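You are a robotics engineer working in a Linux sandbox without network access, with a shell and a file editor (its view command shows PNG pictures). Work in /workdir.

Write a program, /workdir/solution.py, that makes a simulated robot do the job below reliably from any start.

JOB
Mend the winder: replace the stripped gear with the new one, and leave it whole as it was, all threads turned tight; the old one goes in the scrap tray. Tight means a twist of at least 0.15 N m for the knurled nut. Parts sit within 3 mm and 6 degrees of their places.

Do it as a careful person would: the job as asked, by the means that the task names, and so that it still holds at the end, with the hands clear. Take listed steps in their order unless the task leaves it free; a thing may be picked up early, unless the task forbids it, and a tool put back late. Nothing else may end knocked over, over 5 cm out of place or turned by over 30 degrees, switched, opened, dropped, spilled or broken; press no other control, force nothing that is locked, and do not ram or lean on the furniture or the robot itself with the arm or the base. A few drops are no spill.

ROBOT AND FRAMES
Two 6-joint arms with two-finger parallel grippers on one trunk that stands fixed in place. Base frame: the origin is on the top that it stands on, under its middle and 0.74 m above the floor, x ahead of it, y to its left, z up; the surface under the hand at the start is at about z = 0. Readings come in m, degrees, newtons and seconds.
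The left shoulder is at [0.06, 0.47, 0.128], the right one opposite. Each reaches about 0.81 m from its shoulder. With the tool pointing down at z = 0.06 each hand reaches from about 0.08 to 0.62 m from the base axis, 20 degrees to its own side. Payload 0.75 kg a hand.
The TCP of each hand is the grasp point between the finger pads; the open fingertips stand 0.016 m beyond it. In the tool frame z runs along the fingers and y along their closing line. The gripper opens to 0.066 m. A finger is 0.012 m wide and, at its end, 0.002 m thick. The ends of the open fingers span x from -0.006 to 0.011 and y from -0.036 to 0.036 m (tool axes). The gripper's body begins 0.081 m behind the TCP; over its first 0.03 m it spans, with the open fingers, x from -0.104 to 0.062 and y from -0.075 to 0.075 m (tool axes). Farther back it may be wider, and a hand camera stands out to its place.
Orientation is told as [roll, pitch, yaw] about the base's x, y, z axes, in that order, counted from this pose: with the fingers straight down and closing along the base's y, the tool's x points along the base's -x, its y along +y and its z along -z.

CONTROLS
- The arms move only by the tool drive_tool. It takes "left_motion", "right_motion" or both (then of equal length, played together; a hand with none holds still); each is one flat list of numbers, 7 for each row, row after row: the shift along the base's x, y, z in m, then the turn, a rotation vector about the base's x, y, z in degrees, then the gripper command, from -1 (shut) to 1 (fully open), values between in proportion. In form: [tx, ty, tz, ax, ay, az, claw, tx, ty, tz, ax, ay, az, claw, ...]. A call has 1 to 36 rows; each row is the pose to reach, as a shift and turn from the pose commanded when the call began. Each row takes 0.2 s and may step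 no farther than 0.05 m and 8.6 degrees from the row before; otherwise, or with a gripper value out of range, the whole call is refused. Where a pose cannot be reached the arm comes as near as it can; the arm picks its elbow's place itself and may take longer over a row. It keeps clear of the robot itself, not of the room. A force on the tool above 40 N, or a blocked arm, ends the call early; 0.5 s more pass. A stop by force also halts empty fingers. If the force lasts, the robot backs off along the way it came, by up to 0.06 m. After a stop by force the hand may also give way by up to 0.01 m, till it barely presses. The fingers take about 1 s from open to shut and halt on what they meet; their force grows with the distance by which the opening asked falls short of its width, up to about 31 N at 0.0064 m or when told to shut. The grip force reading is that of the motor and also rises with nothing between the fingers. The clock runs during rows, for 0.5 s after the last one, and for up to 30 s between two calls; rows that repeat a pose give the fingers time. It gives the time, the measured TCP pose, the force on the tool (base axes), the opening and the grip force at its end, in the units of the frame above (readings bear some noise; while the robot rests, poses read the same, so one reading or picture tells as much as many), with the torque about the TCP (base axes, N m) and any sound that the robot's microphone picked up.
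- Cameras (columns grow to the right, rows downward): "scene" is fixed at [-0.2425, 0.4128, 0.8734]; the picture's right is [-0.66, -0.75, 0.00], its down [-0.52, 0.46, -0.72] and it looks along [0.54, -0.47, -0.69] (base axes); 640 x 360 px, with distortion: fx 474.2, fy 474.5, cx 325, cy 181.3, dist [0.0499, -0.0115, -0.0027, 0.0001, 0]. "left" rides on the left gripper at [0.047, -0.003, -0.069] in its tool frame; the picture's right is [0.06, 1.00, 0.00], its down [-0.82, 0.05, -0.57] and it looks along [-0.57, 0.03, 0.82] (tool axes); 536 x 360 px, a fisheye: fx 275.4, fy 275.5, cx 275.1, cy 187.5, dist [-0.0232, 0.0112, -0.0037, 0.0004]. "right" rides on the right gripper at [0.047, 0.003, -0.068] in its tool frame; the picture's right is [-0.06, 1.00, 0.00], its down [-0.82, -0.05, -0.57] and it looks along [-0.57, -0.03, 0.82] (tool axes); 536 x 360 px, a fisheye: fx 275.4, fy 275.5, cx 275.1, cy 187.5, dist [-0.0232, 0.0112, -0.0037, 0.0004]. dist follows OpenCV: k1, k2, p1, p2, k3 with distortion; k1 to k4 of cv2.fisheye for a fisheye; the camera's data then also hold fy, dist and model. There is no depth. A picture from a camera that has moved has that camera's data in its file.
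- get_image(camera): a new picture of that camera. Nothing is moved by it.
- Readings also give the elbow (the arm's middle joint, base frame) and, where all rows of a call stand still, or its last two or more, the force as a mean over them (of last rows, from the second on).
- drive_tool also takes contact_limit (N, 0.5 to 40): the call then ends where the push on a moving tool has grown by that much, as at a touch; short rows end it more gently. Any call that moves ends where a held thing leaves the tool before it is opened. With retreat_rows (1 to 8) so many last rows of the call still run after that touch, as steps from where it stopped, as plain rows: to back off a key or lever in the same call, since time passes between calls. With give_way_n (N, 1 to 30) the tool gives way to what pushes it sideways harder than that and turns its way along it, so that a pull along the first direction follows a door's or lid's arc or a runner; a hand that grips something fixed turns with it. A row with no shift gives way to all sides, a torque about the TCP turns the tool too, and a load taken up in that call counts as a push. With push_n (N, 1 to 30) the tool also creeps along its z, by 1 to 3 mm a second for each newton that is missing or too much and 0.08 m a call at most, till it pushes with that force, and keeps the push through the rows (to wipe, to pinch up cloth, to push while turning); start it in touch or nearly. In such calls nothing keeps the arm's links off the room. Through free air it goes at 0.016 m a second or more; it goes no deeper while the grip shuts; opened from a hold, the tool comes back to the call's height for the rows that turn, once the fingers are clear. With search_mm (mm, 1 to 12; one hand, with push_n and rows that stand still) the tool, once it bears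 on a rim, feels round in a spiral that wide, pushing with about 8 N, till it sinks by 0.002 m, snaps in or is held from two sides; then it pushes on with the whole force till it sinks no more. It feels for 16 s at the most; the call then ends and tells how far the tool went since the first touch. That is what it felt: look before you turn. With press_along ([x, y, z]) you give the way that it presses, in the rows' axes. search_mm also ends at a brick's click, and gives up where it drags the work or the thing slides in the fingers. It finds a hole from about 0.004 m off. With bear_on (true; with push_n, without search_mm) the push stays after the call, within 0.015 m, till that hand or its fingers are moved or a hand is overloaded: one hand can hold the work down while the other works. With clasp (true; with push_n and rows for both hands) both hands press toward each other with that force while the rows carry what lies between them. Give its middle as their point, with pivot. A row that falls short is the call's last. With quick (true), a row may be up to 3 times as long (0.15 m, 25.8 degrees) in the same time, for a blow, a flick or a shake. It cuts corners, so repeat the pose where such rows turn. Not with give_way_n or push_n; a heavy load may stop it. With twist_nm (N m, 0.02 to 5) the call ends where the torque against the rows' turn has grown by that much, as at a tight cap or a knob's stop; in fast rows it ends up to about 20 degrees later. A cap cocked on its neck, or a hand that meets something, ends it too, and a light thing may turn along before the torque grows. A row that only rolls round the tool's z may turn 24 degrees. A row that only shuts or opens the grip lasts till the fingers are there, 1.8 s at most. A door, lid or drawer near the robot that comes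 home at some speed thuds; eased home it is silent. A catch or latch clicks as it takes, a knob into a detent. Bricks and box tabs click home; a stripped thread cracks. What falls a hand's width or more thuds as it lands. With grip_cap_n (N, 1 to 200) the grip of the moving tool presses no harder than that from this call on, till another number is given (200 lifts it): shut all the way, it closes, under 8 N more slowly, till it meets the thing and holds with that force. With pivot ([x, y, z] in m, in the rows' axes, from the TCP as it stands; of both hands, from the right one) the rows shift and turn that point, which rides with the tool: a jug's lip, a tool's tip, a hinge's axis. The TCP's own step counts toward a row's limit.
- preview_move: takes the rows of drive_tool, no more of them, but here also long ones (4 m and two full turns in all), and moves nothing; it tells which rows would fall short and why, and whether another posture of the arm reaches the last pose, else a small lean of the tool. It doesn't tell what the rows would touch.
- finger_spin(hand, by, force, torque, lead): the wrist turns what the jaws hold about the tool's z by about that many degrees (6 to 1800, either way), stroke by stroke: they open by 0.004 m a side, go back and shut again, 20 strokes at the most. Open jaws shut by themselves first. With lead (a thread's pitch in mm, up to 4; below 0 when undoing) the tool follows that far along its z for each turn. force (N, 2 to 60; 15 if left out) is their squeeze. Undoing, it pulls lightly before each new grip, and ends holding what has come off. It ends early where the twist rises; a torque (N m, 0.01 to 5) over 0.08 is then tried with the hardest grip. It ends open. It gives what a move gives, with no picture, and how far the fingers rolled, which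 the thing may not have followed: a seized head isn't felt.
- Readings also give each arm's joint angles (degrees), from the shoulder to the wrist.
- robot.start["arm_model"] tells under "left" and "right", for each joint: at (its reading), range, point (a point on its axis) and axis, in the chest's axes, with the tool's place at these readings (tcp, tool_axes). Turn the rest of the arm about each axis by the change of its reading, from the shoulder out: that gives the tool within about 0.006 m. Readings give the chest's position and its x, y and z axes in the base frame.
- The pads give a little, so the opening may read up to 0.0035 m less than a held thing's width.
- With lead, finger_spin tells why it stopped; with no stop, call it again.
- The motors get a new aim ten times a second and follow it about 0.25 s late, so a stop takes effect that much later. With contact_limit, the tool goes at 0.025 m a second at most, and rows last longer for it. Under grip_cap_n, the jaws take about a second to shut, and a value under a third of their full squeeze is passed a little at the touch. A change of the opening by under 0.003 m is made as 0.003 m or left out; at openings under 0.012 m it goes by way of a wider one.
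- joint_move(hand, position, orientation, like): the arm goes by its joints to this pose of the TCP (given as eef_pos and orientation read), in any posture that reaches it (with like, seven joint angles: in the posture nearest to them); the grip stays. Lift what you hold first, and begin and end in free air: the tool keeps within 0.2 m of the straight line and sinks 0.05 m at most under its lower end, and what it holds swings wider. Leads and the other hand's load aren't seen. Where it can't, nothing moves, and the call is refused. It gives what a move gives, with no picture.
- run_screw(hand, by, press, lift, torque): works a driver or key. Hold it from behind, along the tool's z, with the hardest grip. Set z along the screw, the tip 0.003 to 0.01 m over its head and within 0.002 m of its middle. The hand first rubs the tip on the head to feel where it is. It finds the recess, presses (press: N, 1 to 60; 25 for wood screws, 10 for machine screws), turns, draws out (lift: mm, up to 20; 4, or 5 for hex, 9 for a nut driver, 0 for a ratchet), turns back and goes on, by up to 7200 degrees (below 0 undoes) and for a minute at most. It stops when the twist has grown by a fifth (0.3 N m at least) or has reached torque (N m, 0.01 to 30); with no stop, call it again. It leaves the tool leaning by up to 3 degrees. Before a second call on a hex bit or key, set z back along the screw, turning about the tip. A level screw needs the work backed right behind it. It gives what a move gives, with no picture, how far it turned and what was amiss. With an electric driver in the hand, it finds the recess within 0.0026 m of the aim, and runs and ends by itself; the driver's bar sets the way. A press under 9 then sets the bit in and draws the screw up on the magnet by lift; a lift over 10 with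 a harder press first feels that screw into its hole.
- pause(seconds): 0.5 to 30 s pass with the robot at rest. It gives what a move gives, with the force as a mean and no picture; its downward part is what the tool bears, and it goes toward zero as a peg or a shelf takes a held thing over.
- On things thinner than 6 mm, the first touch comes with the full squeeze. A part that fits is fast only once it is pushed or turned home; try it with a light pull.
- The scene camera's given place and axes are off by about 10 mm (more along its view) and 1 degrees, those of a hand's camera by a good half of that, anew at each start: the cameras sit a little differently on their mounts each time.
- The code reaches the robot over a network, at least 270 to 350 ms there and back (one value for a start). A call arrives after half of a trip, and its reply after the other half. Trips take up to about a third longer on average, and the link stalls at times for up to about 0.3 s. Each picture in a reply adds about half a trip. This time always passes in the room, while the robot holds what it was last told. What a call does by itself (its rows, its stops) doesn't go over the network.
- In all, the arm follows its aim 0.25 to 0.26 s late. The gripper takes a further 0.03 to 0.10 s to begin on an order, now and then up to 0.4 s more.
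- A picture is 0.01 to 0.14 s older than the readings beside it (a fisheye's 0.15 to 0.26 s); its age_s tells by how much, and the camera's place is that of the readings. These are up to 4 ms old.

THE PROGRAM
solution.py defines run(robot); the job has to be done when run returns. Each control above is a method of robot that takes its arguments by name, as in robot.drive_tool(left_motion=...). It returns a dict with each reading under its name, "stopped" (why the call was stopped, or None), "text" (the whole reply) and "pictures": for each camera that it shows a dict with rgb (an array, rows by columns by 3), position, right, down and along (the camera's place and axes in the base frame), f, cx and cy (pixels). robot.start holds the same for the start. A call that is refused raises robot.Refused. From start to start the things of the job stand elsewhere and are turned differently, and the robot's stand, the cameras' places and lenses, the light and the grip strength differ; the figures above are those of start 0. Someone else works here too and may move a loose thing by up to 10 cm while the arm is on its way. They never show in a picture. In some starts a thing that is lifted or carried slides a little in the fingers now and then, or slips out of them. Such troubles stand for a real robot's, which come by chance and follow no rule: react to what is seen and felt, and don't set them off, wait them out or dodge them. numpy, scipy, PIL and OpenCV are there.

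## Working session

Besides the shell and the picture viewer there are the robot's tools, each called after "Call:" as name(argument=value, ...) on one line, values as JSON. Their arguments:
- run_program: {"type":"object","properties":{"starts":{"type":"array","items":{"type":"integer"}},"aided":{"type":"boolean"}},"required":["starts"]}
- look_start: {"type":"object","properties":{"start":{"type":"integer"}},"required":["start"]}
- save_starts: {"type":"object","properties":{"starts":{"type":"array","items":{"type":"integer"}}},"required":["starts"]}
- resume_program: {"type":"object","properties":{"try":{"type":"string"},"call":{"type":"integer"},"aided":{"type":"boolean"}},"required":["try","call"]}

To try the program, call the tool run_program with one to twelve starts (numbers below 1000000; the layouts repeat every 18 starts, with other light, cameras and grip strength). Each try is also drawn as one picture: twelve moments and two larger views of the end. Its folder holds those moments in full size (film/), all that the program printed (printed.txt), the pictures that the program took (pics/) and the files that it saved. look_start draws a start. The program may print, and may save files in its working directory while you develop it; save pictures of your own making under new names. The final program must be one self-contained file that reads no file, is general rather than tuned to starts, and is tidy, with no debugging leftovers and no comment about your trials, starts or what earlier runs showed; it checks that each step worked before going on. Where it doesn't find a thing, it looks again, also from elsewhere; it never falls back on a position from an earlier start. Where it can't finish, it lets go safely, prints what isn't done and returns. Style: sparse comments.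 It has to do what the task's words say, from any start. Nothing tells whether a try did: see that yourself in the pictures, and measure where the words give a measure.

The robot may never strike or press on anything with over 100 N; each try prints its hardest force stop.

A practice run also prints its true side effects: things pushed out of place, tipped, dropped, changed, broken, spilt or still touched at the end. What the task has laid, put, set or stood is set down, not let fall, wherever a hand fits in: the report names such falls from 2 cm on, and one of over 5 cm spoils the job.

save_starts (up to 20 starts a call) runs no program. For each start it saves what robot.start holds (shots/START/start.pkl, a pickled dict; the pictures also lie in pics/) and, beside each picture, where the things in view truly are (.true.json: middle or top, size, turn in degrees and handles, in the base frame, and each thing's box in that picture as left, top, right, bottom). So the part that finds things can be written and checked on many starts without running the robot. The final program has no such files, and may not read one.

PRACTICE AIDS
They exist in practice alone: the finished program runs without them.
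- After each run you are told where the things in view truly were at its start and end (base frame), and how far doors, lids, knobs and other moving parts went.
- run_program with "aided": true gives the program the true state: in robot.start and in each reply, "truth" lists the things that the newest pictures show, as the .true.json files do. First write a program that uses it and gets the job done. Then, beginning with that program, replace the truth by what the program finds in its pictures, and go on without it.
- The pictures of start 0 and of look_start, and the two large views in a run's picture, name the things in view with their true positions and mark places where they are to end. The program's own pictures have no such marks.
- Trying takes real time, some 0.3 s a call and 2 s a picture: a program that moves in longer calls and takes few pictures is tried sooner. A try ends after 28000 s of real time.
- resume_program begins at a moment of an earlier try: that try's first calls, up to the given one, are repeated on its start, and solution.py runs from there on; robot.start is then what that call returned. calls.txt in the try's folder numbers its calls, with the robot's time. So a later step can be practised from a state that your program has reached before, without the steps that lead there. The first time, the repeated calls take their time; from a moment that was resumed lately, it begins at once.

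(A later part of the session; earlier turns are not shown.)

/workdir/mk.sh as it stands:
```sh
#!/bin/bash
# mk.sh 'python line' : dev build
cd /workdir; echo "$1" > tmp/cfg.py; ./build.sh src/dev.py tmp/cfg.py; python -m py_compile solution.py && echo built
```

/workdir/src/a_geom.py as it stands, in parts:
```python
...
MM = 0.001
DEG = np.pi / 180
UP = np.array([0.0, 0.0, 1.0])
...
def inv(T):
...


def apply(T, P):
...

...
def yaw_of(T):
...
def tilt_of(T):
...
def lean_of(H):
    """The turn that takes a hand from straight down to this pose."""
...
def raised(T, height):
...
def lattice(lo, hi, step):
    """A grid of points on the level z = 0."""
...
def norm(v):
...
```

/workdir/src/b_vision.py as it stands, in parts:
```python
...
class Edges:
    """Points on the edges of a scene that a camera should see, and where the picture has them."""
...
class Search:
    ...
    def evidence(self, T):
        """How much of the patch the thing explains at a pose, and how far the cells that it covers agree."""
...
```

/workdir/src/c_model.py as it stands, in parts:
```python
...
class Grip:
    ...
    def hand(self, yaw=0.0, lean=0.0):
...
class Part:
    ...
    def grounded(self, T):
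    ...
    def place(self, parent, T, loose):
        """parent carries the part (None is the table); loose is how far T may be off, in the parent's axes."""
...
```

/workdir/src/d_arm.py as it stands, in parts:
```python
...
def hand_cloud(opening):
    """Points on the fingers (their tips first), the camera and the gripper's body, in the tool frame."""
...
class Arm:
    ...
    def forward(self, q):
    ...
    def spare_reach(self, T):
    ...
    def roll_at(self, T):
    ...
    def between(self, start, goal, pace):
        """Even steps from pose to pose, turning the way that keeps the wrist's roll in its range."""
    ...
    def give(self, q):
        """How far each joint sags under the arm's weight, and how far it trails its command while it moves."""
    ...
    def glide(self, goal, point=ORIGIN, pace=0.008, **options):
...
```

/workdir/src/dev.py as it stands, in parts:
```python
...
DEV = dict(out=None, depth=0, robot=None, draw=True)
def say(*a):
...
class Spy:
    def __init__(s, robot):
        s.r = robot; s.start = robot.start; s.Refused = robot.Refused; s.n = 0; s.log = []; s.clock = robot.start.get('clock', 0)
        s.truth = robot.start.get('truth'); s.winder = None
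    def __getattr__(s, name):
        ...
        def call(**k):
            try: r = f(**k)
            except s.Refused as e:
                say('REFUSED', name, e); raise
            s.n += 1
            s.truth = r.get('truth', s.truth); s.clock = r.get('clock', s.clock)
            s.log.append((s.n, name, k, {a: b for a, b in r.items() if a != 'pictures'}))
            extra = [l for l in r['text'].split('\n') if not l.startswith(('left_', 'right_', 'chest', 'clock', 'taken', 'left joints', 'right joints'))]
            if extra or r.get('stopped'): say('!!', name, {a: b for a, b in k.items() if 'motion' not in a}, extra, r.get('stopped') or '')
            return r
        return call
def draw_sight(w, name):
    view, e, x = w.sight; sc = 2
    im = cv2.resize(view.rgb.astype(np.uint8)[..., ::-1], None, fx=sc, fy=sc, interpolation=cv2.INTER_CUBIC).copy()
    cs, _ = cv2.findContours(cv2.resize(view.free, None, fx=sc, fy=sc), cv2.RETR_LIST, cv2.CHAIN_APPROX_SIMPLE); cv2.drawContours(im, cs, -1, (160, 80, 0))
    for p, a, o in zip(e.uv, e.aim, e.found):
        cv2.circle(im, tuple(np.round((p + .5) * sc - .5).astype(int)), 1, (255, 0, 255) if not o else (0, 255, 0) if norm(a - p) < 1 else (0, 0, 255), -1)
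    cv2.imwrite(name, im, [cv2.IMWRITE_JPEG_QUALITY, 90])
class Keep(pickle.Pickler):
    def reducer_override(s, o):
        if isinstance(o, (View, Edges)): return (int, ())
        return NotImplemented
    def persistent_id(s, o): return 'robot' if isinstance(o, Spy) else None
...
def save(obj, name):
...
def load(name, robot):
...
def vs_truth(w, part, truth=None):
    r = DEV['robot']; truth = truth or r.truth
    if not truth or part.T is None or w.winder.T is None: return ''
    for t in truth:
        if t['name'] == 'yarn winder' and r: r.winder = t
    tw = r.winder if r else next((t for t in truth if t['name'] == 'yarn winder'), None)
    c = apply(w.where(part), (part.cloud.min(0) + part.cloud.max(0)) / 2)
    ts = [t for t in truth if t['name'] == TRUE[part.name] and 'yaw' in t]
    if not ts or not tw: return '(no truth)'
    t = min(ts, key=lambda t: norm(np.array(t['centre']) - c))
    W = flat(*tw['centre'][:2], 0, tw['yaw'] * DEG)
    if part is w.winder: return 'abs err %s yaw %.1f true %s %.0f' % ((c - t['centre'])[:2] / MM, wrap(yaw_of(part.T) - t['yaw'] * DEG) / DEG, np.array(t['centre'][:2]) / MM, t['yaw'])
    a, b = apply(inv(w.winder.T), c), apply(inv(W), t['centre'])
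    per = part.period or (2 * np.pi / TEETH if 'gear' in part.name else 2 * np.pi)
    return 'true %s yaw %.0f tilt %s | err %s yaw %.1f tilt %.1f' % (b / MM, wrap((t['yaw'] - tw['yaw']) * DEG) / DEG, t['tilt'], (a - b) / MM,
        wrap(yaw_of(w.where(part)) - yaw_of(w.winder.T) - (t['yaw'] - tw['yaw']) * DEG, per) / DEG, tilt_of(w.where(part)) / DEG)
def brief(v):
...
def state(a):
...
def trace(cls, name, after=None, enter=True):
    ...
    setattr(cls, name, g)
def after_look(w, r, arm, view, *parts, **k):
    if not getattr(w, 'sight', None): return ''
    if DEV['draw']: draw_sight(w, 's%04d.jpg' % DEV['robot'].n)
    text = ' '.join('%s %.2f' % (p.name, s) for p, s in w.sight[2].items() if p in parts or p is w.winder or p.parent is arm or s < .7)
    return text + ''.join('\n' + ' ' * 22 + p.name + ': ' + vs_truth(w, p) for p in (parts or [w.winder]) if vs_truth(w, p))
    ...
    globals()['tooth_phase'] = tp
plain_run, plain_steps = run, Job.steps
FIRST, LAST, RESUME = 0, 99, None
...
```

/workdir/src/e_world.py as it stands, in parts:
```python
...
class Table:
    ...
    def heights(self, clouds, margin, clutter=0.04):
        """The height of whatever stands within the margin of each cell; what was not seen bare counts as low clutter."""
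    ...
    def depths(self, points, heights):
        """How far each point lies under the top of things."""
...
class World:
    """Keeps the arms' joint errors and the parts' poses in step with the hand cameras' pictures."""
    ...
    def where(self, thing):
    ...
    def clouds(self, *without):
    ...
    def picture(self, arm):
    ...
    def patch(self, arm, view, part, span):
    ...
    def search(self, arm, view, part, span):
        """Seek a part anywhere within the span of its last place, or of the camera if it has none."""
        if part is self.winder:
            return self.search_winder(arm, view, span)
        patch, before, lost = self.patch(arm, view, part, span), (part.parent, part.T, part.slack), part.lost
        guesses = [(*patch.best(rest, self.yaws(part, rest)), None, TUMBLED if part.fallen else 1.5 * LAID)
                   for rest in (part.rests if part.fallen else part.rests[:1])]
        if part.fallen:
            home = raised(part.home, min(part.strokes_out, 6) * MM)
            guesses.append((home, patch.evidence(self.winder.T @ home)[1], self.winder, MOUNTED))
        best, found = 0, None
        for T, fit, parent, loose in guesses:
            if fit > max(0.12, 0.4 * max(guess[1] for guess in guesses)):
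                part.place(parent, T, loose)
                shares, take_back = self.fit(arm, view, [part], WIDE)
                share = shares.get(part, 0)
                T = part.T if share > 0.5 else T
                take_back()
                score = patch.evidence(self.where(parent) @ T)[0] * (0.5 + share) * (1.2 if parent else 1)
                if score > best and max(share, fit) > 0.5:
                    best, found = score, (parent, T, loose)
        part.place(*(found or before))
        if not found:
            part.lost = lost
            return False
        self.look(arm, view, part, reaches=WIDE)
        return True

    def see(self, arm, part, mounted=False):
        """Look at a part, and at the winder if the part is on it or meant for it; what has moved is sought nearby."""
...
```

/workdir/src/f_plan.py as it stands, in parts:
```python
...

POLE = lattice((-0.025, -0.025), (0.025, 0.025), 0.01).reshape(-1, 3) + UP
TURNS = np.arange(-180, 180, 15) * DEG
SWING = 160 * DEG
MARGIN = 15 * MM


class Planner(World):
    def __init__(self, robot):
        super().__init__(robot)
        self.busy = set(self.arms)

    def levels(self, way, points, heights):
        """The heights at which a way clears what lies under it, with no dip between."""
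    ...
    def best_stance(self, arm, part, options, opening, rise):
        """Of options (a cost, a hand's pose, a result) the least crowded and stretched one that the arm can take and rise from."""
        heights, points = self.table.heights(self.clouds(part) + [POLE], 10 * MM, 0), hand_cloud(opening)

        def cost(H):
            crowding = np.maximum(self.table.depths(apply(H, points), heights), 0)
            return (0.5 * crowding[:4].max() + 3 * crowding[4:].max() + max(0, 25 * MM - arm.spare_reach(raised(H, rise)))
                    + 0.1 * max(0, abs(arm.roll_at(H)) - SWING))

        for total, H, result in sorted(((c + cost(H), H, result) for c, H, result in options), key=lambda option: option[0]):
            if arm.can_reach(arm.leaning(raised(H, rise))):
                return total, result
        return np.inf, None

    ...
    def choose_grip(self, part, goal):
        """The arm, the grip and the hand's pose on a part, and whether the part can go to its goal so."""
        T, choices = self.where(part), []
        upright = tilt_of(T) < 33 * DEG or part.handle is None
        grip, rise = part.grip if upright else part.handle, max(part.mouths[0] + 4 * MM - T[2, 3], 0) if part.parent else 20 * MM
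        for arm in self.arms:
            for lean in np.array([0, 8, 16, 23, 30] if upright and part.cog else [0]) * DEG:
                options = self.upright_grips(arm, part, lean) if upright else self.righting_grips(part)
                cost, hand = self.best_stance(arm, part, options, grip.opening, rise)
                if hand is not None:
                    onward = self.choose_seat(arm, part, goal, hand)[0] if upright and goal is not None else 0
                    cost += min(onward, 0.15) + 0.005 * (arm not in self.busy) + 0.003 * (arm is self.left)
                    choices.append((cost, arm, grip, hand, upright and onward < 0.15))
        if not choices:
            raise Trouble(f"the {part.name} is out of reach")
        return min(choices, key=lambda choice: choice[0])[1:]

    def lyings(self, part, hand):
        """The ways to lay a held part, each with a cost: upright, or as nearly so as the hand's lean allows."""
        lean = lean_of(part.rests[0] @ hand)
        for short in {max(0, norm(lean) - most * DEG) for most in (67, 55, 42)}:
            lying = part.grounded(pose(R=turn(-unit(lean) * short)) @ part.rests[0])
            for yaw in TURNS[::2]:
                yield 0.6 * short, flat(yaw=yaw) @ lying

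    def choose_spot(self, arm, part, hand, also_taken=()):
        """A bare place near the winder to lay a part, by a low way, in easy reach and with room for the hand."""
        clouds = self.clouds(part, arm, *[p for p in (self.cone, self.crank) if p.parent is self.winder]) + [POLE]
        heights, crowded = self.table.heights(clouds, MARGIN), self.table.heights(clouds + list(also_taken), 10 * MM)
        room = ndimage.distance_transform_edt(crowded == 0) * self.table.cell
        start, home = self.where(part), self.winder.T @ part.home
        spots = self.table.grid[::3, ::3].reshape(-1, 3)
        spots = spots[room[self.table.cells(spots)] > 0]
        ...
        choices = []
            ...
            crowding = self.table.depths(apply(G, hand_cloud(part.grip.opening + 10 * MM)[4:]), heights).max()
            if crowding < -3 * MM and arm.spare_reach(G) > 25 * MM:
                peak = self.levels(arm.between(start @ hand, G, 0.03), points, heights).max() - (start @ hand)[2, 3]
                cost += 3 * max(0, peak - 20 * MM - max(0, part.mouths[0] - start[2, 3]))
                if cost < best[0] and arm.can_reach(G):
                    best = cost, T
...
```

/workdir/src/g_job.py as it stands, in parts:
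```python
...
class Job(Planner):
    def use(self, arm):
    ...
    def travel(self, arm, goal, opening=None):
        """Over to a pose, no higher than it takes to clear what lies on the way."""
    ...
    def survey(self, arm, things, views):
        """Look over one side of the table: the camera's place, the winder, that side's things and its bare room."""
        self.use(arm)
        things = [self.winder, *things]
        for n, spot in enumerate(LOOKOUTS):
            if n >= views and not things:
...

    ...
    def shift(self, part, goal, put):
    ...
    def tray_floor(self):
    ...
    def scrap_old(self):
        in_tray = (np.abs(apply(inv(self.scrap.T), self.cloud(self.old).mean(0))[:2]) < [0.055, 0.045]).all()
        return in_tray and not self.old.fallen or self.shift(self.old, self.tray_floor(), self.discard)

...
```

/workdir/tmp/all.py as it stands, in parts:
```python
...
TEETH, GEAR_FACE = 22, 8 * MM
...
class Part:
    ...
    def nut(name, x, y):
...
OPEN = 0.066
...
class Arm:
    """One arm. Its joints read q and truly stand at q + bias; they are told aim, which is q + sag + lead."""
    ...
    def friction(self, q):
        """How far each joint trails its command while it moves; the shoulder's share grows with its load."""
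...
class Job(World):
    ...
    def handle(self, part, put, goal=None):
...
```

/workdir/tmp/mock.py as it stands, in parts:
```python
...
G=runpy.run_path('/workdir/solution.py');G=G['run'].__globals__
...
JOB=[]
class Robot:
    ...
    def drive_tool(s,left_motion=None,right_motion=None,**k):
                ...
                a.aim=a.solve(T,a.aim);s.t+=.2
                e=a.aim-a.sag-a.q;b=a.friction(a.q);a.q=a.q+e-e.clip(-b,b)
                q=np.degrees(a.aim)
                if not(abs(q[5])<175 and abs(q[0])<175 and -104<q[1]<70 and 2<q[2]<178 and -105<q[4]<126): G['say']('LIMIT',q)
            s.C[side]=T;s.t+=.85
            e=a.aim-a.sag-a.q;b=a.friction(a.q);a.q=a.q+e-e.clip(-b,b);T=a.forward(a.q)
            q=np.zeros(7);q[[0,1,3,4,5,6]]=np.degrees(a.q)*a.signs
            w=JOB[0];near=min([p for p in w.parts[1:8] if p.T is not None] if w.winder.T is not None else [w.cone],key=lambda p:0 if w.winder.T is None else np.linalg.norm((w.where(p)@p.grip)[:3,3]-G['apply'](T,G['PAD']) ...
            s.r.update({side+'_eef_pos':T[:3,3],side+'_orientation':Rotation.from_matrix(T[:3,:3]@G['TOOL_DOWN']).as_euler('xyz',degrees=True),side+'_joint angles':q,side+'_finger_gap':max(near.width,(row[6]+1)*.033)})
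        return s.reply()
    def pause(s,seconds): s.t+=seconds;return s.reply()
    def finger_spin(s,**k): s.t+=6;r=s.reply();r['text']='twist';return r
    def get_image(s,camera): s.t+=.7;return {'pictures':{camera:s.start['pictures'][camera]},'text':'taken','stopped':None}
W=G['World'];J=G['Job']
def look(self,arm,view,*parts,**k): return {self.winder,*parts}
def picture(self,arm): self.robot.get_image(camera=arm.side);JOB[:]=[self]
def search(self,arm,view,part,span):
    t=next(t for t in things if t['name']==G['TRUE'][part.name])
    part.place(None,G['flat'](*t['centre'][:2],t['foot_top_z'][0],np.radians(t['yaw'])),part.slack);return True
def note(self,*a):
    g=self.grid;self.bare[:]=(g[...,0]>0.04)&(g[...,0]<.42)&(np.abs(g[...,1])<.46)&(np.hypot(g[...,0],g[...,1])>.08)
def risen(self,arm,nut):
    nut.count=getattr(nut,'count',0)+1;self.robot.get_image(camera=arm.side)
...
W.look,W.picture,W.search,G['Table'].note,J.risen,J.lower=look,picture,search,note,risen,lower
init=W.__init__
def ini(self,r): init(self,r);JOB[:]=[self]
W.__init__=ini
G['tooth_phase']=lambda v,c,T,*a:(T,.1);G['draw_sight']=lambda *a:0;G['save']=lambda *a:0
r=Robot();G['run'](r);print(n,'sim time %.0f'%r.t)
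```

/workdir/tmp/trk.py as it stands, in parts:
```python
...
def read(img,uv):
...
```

```bash
cd /workdir; python - <<'E'
p='src/f_plan.py';s=open(p).read()
s=s.replace('''POLE = lattice((-0.025, -0.025), (0.025, 0.025), 0.01).reshape(-1, 3) + UP
''','')
s=s.replace('''MARGIN = 15 * MM

''','''MARGIN = 15 * MM


def off_trunk(points):
    return np.hypot(*points[:, :2].T).min()

''')
s=s.replace('self.table.heights(self.clouds(part) + [POLE], 10 * MM, 0)','self.table.heights(self.clouds(part), 10 * MM, 0)')
s=s.replace('''            crowding = np.maximum(self.table.depths(apply(H, points), heights), 0)
            return (0.5 * crowding[:4].max() + 3 * crowding[4:].max() + max(0, 25 * MM - arm.spare_reach(raised(H, rise)))
                    + 0.1 * max(0, abs(arm.roll_at(H)) - SWING))
''','''            depths = self.table.depths(apply(H, points), heights)
            return (0.5 * max(0, depths[:4].max()) + 3 * max(0, depths[4:].max() + 8 * MM)
                    + max(0, 25 * MM - arm.spare_reach(raised(H, rise))) + 0.1 * max(0, abs(arm.roll_at(H)) - SWING)
                    + max(0, 40 * MM - off_trunk(apply(H, points))))
''')
s=s.replace('for most in (67, 55, 42)}','for most in (67, 55, 42, 33)}')
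s=s.replace('''if p.parent is self.winder]) + [POLE]
''','''if p.parent is self.winder])
''')
s=s.replace('''            if crowding < -3 * MM and arm.spare_reach(G) > 25 * MM:
                peak = self.levels(arm.between(start @ hand, G, 0.03), points, heights).max() - (start @ hand)[2, 3]
                cost += 3 * max(0, peak - 20 * MM - max(0, part.mouths[0] - start[2, 3]))
''','''            if crowding < -8 * MM and arm.spare_reach(G) > 25 * MM:
                way = arm.between(start @ hand, G, 0.03)
                climb = self.levels(way, points, heights).max() - way[0][2, 3] - max(0, part.mouths[0] - start[2, 3])
                gaps = [off_trunk(apply(H, points)) for H in way]
                cost += 3 * max(0, climb - 20 * MM) + 10 * max(0, min(gaps[0], 60 * MM) - min(gaps))
''')
open(p,'w').write(s)

p='src/e_world.py';s=open(p).read()
s=s.replace('''                score = patch.evidence(self.where(parent) @ T)[0] * (0.5 + share) * (1.2 if parent else 1)
                if score > best and max(share, fit) > 0.5:
                    best, found = score, (parent, T, loose)
        part.place(*(found or before))
        if not found:
            part.lost = lost
            return False
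''','''                score = patch.evidence(self.where(parent) @ T)[0] * (0.5 + share)
                if score > best and max(share, fit) > 0.5:
                    best, found = score, (parent, T, loose)
        part.place(*(found or before))
        if not found:
            part.lost = lost
            return False
        T = inv(self.winder.T) @ self.where(part)
        if part.fallen and norm((T - part.home)[:2, 3]) < 6 * MM and tilt_of(T) < 10 * DEG:
            part.place(self.winder, T, MOUNTED)
''')
open(p,'w').write(s)

p='src/g_job.py';s=open(p).read()
s=s.replace('''        self.use(arm)
        self.travel(arm, H, OPEN)
        view''','''        self.use(arm)
        self.travel(arm, raised(H, self.levels([H], hand_cloud(OPEN), self.table.heights(self.clouds(arm), MARGIN))[0] - H[2, 3]), OPEN)
        view''')
s=s.replace('''        return in_tray and not self.old.fallen or self.shift(self.old, self.tray_floor(), self.discard)''',
'''        if in_tray and (not self.old.fallen or tilt_of(self.old.T) > TOPPLED):
            return True
        return self.shift(self.old, self.tray_floor(), self.discard)''')
open(p,'w').write(s)
s=open('src/f_plan.py').read().replace('tilt_of(T) < 33 * DEG','tilt_of(T) < TOPPLED').replace('MARGIN = 15 * MM\n','MARGIN = 15 * MM\nTOPPLED = 33 * DEG\n');open('src/f_plan.py','w').write(s)

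p='src/dev.py';s=open(p).read()
a=s.index('def draw_sight');b=s.index('class Keep')
s=s[:a]+'''def draw_sight(view, edges, name):
    sc = 2
    im = cv2.resize(view.rgb.astype(np.uint8)[..., ::-1], None, fx=sc, fy=sc, interpolation=cv2.INTER_CUBIC).copy()
    cs, _ = cv2.findContours(cv2.resize(view.free, None, fx=sc, fy=sc), cv2.RETR_LIST, cv2.CHAIN_APPROX_SIMPLE); cv2.drawContours(im, cs, -1, (160, 80, 0))
    for e in edges:
        for p, a, o in zip(e.uv, e.aim, e.found):
            cv2.circle(im, tuple(np.round((p + .5) * sc - .5).astype(int)), 1, (255, 0, 255) if not o else (0, 255, 0) if norm(a - p) < 1 else (0, 0, 255), -1)
    cv2.imwrite(name, im, [cv2.IMWRITE_JPEG_QUALITY, 88])
'''+s[b:]
a=s.index('def after_look');b=s.index('plain_run, plain_steps')
s=s[:a]+'''FITS = []
def after_look(w, r, arm, view, *parts, **k):
    fits, FITS[:] = list(FITS), []
    if not fits: return ''
    if DEV['draw']: draw_sight(view, [e for e, _ in fits[-2:]], 's%04d.jpg' % DEV['robot'].n)
    text = ' / '.join(' '.join('%s %.2f' % (p.name, s) for p, s in shares.items() if p in parts or p is w.winder or p.parent is arm or s < .5) for _, shares in fits)
    return text + ''.join('\\n' + ' ' * 22 + p.name + ': ' + vs_truth(w, p) for p in (parts or [w.winder]) if vs_truth(w, p))
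def after_picture(w, r, arm):
    save(w, 'c%04d.pkl' % DEV['robot'].n); return state(arm)
def watch_fits():
    init, fit = Edges.__init__, World.fit
    def e_init(s, *a): init(s, *a); DEV['edges'] = s
    def w_fit(w, arm, view, wanted, reaches):
        r = fit(w, arm, view, wanted, reaches)
        if sys._getframe(1).f_code.co_name == 'search': say('trial %.2f' % r[0].get(wanted[0], 0), brief(w.where(wanted[0])), 'tilt %.0f' % (tilt_of(w.where(wanted[0])) / DEG))
        else: FITS.append((DEV['edges'], r[0]))
        return r
    Edges.__init__, World.fit = e_init, w_fit
    f = globals()['tooth_phase']
    def tp(view, cam, T, *a):
        r = f(view, cam, T, *a); say('teeth %.3f' % r[1], (inv(T) @ r[0])[:2, 3] / MM, '%.1f' % (yaw_of(inv(T) @ r[0]) / DEG)); return r
    globals()['tooth_phase'] = tp
    trace(World, 'look', after_look, False)
    trace(World, 'search', lambda w, r, arm, view, part, *a, **k: vs_truth(w, part))
    trace(Search, 'best', lambda s, r, *a: 'tilt %.0f' % (tilt_of(a[0]) / DEG), False)
    trace(Search, 'evidence', lambda s, r, *a: '', False)
def watch():
    for n in 'take park discard put_on press_home undo tighten find free_hands give_up survey withdraw'.split(): trace(Job, n)
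    watch_fits()
    trace(World, 'picture', after_picture, False)
    trace(Job, 'travel', lambda w, r, arm, *a, **k: state(arm), False)
    trace(Job, 'lower', lambda w, r, arm, *a, **k: state(arm), False)
    trace(Job, 'set_round', lambda w, r, arm, nut: 'out %d' % nut.strokes_out, False)
    trace(Planner, 'choose_spot', lambda w, r, *a, **k: 'tilt %.0f' % (tilt_of(r) / DEG), False)
    trace(Planner, 'choose_grip', lambda w, r, part, goal: 'lean %.0f' % (norm(lean_of(r[2])) / DEG), False)
    trace(Arm, 'align', lambda a, r, goal, point, *x, **k: 'miss %s' % ((apply(goal, point) - apply(a.hand, point)) / MM), False)
    trace(Arm, 'jaws', lambda a, r, *x: state(a), False)
    trace(Arm, 'spin', lambda a, r, *x: state(a), False)
    learn = Arm.learn
    def a_learn(a, start, path):
        DEV['robot'].moves.append((DEV['robot'].n, a.side, start, np.array(path), a.q, a.unsure.copy())); learn(a, start, path)
    Arm.learn = a_learn
'''+s[b:]
s=s.replace("s.truth = robot.start.get('truth'); s.winder = None","s.truth = robot.start.get('truth'); s.winder = None; s.moves = []")
s=s.replace("if not l.startswith(('left_', 'right_', 'chest', 'clock', 'taken', 'left joints', 'right joints'))]","if not l.startswith(('left_', 'right_', 'chest', 'clock', 'taken', 'left joints', 'right joints', 'stops so far'))]")
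s=s.replace("(2 * np.pi / TEETH if 'gear' in part.name else 2 * np.pi)","(2 * np.pi / 22 if 'gear' in part.name else 2 * np.pi)")
a=s.index('plain_run, plain_steps')
s=s[:a]+'''plain_run, plain_steps, plain_carry = run, Job.steps, Job.carry_out
FIRST, LAST, RESUME, SCENE = 0, 99, None, None
def dev_steps(job):
    steps = SCENE(job, plain_steps(job)) if SCENE else plain_steps(job)
    job.names = {id(step): (k, name) for k, (name, step) in enumerate(steps)}
    return steps[FIRST:LAST + 1]
def dev_carry(job, step):
    k, name = job.names.get(id(step), (99, '?')); say('=====', k, name); save(job, 'step%02d.pkl' % k); plain_carry(job, step)
def start_number(robot):
    import glob
    for f in glob.glob('/workdir/shots/*/start.pkl'):
        s = pickle.load(open(f, 'rb'))
        if np.allclose(s['pictures']['scene']['position'], robot.start['pictures']['scene']['position'], atol=1e-4): return int(f.split('/')[-2])
def run(robot):
    global Job
    robot = DEV['robot'] = Spy(robot); DEV['out'] = open('dev.txt', 'w'); watch(); Job.steps, Job.carry_out = dev_steps, dev_carry
    real, t0 = Job, time.process_time()
    try:
        if RESUME:
            job = load(RESUME, robot)
            Job = lambda robot: job
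        plain_run(robot)
    except Exception:
        say(traceback.format_exc()); print(traceback.format_exc()[-400:])
    finally:
        Job = real; say('END cpu %.0f' % (time.process_time() - t0)); save(robot.log, 'log.pkl'); save(robot.moves, 'moves.pkl')
'''
open(p,'w').write(s)

p='tmp/mock.py';s=open(p).read()
s=s.replace("e=a.aim-a.sag-a.q;b=a.friction(a.q);a.q=a.q+e-e.clip(-b,b)\n                q=np.degrees","sag,b=a.give(a.aim);e=a.aim-sag-a.q;a.q=a.q+e-e.clip(-b,b)\n                q=np.degrees")
s=s.replace("            e=a.aim-a.sag-a.q;b=a.friction(a.q);a.q=a.q+e-e.clip(-b,b);T=a.forward(a.q)\n","            T=a.forward(a.q)\n")
s=s.replace("max(near.width,","max(near.grip.width if not near.fallen or near.handle is None or G['tilt_of'](w.where(near))<.5 else near.handle.width,")
s=s.replace("(w.where(p)@p.grip)[:3,3]","(w.where(p)@p.grip.T)[:3,3]")
s=s.replace("r['text']='twist';return r","r['stopped']='rose to the torque';return r")
a=s.index("def risen");b=s.index("init=W.__init__")
s=s[:a]+'''sr=J.set_round
def set_round(self,arm,nut):
    nut.T=G['raised'](nut.home,.00088*min(nut.strokes_out,7));return sr(self,arm,nut)
def lower(self,arm,goal,enough,*a,**k):
    arm.glide(goal,pace=.005,free=False);arm.snapped=bool(a) and a[0]==26;return arm.hand[2,3]<enough
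W.look,W.picture,W.search,G['Table'].note,J.set_round,J.lower=look,picture,search,note,set_round,lower
'''+s[b:]
s=s.replace("def search(self,arm,view,part,span):\n","def search(self,arm,view,part,span):\n    if part.fallen: part.place(None,part.grounded(part.T),G['TUMBLED']);return True\n")
s=s.replace("def picture(self,arm): self.robot.get_image(camera=arm.side);JOB[:]=[self]","def picture(self,arm): self.robot.get_image(camera=arm.side);JOB[:]=[self]")
s=s.replace("G['tooth_phase']=lambda v,c,T,*a:(T,.1);","")
open(p,'w').write(s)
E
./mk.sh 'pass' && time python tmp/mock.py 0; tail -5 tmp/mock/0/dev.txt
```

```text
built
r self.winder not in things) and self.search(arm, view, part, 0.3):
                                                              ~~~~~~~~~~~^^^^^^^^^^^^^^^^^^^^^^
  File "/workdir/solution.py", line 1830, in g
    try: r = f(self, *a, **k)
             ~^^^^^^^^^^^^^^^
  File "/workdir/tmp/mock.py", line 46, in search
    t=next(t for t in things if t['name']==G['TRUE'][part.name])
StopIteration

0 sim time 19
  File "/workdir/tmp/mock.py", line 46, in search
    t=next(t for t in things if t['name']==G['TRUE'][part.name])
StopIteration

  10    19  END cpu 0
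real	0m2.178s
user	0m0.962s
sys	0m0.203s
```

```bash
cd /workdir && ls && wc -l src/*.py && cat build.sh mk.sh && cat src/a_geom.py
```

```text
__pycache__
build.sh
mk.sh
pics
runs
shots
solution.py
src
start0
tmp
  249 src/a_geom.py
  340 src/b_vision.py
   89 src/c_model.py
  260 src/d_arm.py
  164 src/dev.py
  268 src/e_world.py
  127 src/f_plan.py
  394 src/g_job.py
   13 src/h_run.py
 1904 total
#!/bin/bash
# build.sh extra-files... : joins the sources into solution.py
cd /workdir; cat src/[a-z]_*.py "$@" > solution.py
#!/bin/bash
# mk.sh 'python line' : dev build
cd /workdir; echo "$1" > tmp/cfg.py; ./build.sh src/dev.py tmp/cfg.py; python -m py_compile solution.py && echo built
"""Mend the yarn winder: strip it down, swap the middle gear, and build it up again."""
from contextlib import suppress
from functools import partial

import cv2
import numpy as np
from scipy import ndimage
from scipy.spatial.transform import Rotation

MM = 0.001
DEG = np.pi / 180
UP = np.array([0.0, 0.0, 1.0])
LEVEL = np.array([1.0, 1.0, 0.0])
ORIGIN = np.zeros(3)
TOOL_DOWN = np.diag([-1.0, 1.0, -1.0])


class Trouble(Exception):
    """A step could not be finished."""


class Setback(Trouble):
    """A step went wrong in a way that a fresh attempt may mend."""


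# ---------------------------------------------------------------- poses

def pose(p=(0, 0, 0), R=None):
    T = np.eye(4)
    T[:3, 3] = p
    if R is not None:
        T[:3, :3] = R
    return T


def turn(v):
    return cv2.Rodrigues(np.array(v, float))[0]


def rotvec(R):
    return Rotation.from_matrix(R[:3, :3]).as_rotvec()


def flat(x=0.0, y=0.0, z=0.0, yaw=0.0):
    return pose((x, y, z), turn(UP * yaw))


def hand_pose(p, yaw):
    return pose(p, turn(UP * yaw) @ TOOL_DOWN)


def inv(T):
    return pose(-T[:3, :3].T @ T[:3, 3], T[:3, :3].T)


def apply(T, P):
    return np.asarray(P, float) @ T[:3, :3].T + T[:3, 3]


def shifted(T, d):
    return pose(T[:3, 3] + d, T[:3, :3])


def nudged(T, x):
    """Shift by x[:3] and turn by x[3:] about the pose's own origin, in the outer axes."""
    return pose(T[:3, 3] + x[:3], turn(x[3:6]) @ T[:3, :3])


def gap_between(A, B):
    return np.r_[A[:3, 3] - B[:3, 3], rotvec(A[:3, :3] @ B[:3, :3].T)]


def is_near(A, B, distance, angle):
    d = gap_between(A, B)
    return norm(d[:3]) < distance and norm(d[3:]) < angle


def wrap(a, period=2 * np.pi):
    return (a + period / 2) % period - period / 2


def yaw_of(T):
    return np.arctan2(T[1, 0] - T[0, 1], T[0, 0] + T[1, 1])


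def hand_yaw(T):
    return yaw_of(T[:3, :3] @ TOOL_DOWN)


def tilt_of(T):
    return np.arccos(np.clip(T[2, 2], -1, 1))


def lean_of(H):
    """The turn that takes a hand from straight down to this pose."""
    return rotvec(H @ inv(hand_pose(ORIGIN, hand_yaw(H))))


def pitched(angle):
    return pose(R=turn([0, angle, 0]))


def raised(T, height):
    return shifted(T, UP * height)


def lattice(lo, hi, step):
    """A grid of points on the level z = 0."""
    x, y = np.meshgrid(*(np.arange(a, b + step / 2, step) for a, b in zip(lo, hi)), indexing="ij")
    return np.dstack([x, y, 0 * x])


def unit(v):
    return v / np.maximum(np.linalg.norm(v, axis=-1, keepdims=True), 1e-12)


def norm(v):
    return float(np.linalg.norm(v))


# ---------------------------------------------------------------- solids

class Box:
    def __init__(self, colour, lo, hi, edges=True):
        self.colour, self.edges = colour, edges
        self.lo, self.hi = np.array(lo) * MM, np.array(hi) * MM

    def hit(self, eye, rays):
        step = 1 / np.where(np.abs(rays) < 1e-12, 1e-12, rays)
        a, b = (self.lo - eye) * step, (self.hi - eye) * step
        enter = np.minimum(a, b)
        t = enter.max(1)
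        return np.where((t < np.maximum(a, b).min(1)) & (t > 0), t, np.inf), enter.argmax(1) == 2

    def bounds(self):
        return (self.lo + self.hi) / 2, norm(self.hi - self.lo) / 2

    def point(self, c):
        return self.lo + c * (self.hi - self.lo)

    def cloud(self):
        counts = 2 + ((self.hi - self.lo) / (12 * MM)).astype(int)
        return self.point(np.indices(counts).reshape(3, -1).T / (counts - 1))

    def outline(self, eye, spacing):
        spots, ways = [], []
        for k in range(3):
            n = max(1, int((self.hi[k] - self.lo[k]) / spacing))
            for a, b in ((0, 0), (0, 1), (1, 0), (1, 1)):
                c = np.zeros((n, 3))
                c[:, k], c[:, k - 1], c[:, k - 2] = (np.arange(n) + 0.5) / n, a, b
                spots.append(c)
                ways.append(np.tile(np.eye(3)[k], (n, 1)))
        return np.vstack(spots), np.vstack(ways)


class Round:
    """An upright cylinder or cut cone."""

    def __init__(self, colour, x, y, z0, z1, r0, r1=None, edges=True):
        self.colour, self.edges = colour, edges
        self.at = np.array([x, y]) * MM
        self.z0, self.z1, self.r0, self.r1 = z0 * MM, z1 * MM, r0 * MM, (r0 if r1 is None else r1) * MM
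        self.slope = (self.r1 - self.r0) / (self.z1 - self.z0)

    def hit(self, eye, rays):
        o, dz = eye[:2] - self.at, np.where(np.abs(rays[:, 2]) < 1e-12, 1e-12, rays[:, 2])
        r = self.r0 + self.slope * (eye[2] - self.z0)
        a = rays[:, 0] ** 2 + rays[:, 1] ** 2 - (self.slope * dz) ** 2
        a = np.where(np.abs(a) < 1e-12, 1e-12, a)
        b = rays[:, :2] @ o - r * self.slope * dz
        disc = b * b - a * (o @ o - r * r)
        t = (-b - np.sqrt(np.maximum(disc, 0))) / a
        z = eye[2] + t * dz
        side = np.where((disc > 0) & (t > 0) & (z > self.z0) & (z < self.z1), t, np.inf)
        level, radius = (self.z1, self.r1) if eye[2] > self.z0 else (self.z0, self.r0)
        t = (level - eye[2]) / dz
        cap = np.where((t > 0) & (((o + t[:, None] * rays[:, :2]) ** 2).sum(1) < radius ** 2), t, np.inf)
        return np.minimum(side, cap), cap < side

    def bounds(self):
        return np.r_[self.at, (self.z0 + self.z1) / 2], np.hypot(max(self.r0, self.r1), (self.z1 - self.z0) / 2)

    def point(self, c):
        r = self.r0 + (self.r1 - self.r0) * c[:, 2:]
        return np.hstack([self.at + r * c[:, :2], self.z0 + (self.z1 - self.z0) * c[:, 2:]])

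    def cloud(self):
        a, z = np.mgrid[0:2 * np.pi:17j, 0:1:(2 + int((self.z1 - self.z0) / (12 * MM))) * 1j].reshape(2, -1)
        return self.point(np.c_[np.cos(a), np.sin(a), z])

    def outline(self, eye, spacing):
        spots, ways = [], []
        for level, radius in ((0, self.r0), (1, self.r1)):
            n = max(10, int(9 * radius / spacing))
            a = np.arange(n) * 2 * np.pi / n
            spots.append(np.c_[np.cos(a), np.sin(a), np.full(n, level)])
            ways.append(np.c_[-np.sin(a), np.cos(a), np.zeros(n)])
        o = eye[:2] - self.at
        k = (self.r0 + self.slope * (eye[2] - self.z0)) / max(norm(o), 1e-9)
        n = int(1.4 * (self.z1 - self.z0) / spacing)
        if abs(k) < 1 and n:
            for a in np.arctan2(o[1], o[0]) + np.array([-1, 1]) * np.arccos(k):
                spots.append(np.c_[np.full(n, np.cos(a)), np.full(n, np.sin(a)), (np.arange(n) + 0.5) / n])
                ways.append(np.tile(unit(np.array([self.slope * np.cos(a), self.slope * np.sin(a), 1])), (n, 1)))
        return np.vstack(spots), np.vstack(ways)


class Cog(Round):
    """A toothed disc with a gap on its x axis; its teeth count as edges once their turn is known."""

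    def __init__(self, colour, height, teeth):
        super().__init__(colour, 0, 0, 0, height, teeth - 2.3, edges=False)
        self.teeth, self.tip = teeth, (teeth + 2) * MM

    def rim(self, xy):
        from_gap = np.abs(wrap(np.arctan2(xy[:, 1], xy[:, 0]) * self.teeth))
        return np.interp(from_gap, [45 * DEG, 148 * DEG], [self.r0, self.tip])

    def hit(self, eye, rays):
        t, cap = super().hit(eye, rays)
        dz = np.where(np.abs(rays[:, 2]) < 1e-12, 1e-12, rays[:, 2])
        for k, level in enumerate(np.linspace(0, self.z1, 9)[::-1 if eye[2] > 0 else 1]):
            s = (level - eye[2]) / dz
            xy = eye[:2] + s[:, None] * rays[:, :2]
            inside = (s > 0) & (s < t) & (np.hypot(*xy.T) < self.rim(xy))
            t, cap = np.where(inside, s, t), np.where(inside, k == 0, cap)
        return t, cap

    def bounds(self):
        return UP * self.z1 / 2, np.hypot(self.tip, self.z1 / 2)

    def point(self, c):
        return np.c_[self.rim(c)[:, None] * c[:, :2], self.z1 * c[:, 2]]

    def outline(self, eye, spacing):
        a = (2 * np.pi * np.arange(self.teeth)[:, None] + np.array([-125, -90, 90, 125, 180]) * DEG).ravel() / self.teeth
        spots, next_spots = (np.c_[np.cos(b), np.sin(b), np.full(len(a), eye[2] > 0)] for b in (a, a + 1e-4))
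        return spots, unit(self.point(next_spots) - self.point(spots))


class Bore(Round):
    """A hole's mouth: it is shaded like a wall."""

    def __init__(self, colour, x, y, z, radius):
        super().__init__(colour, x, y, z, z + 0.05, radius)

    def hit(self, eye, rays):
        return super().hit(eye, rays)[0], np.zeros(len(rays), bool)
```

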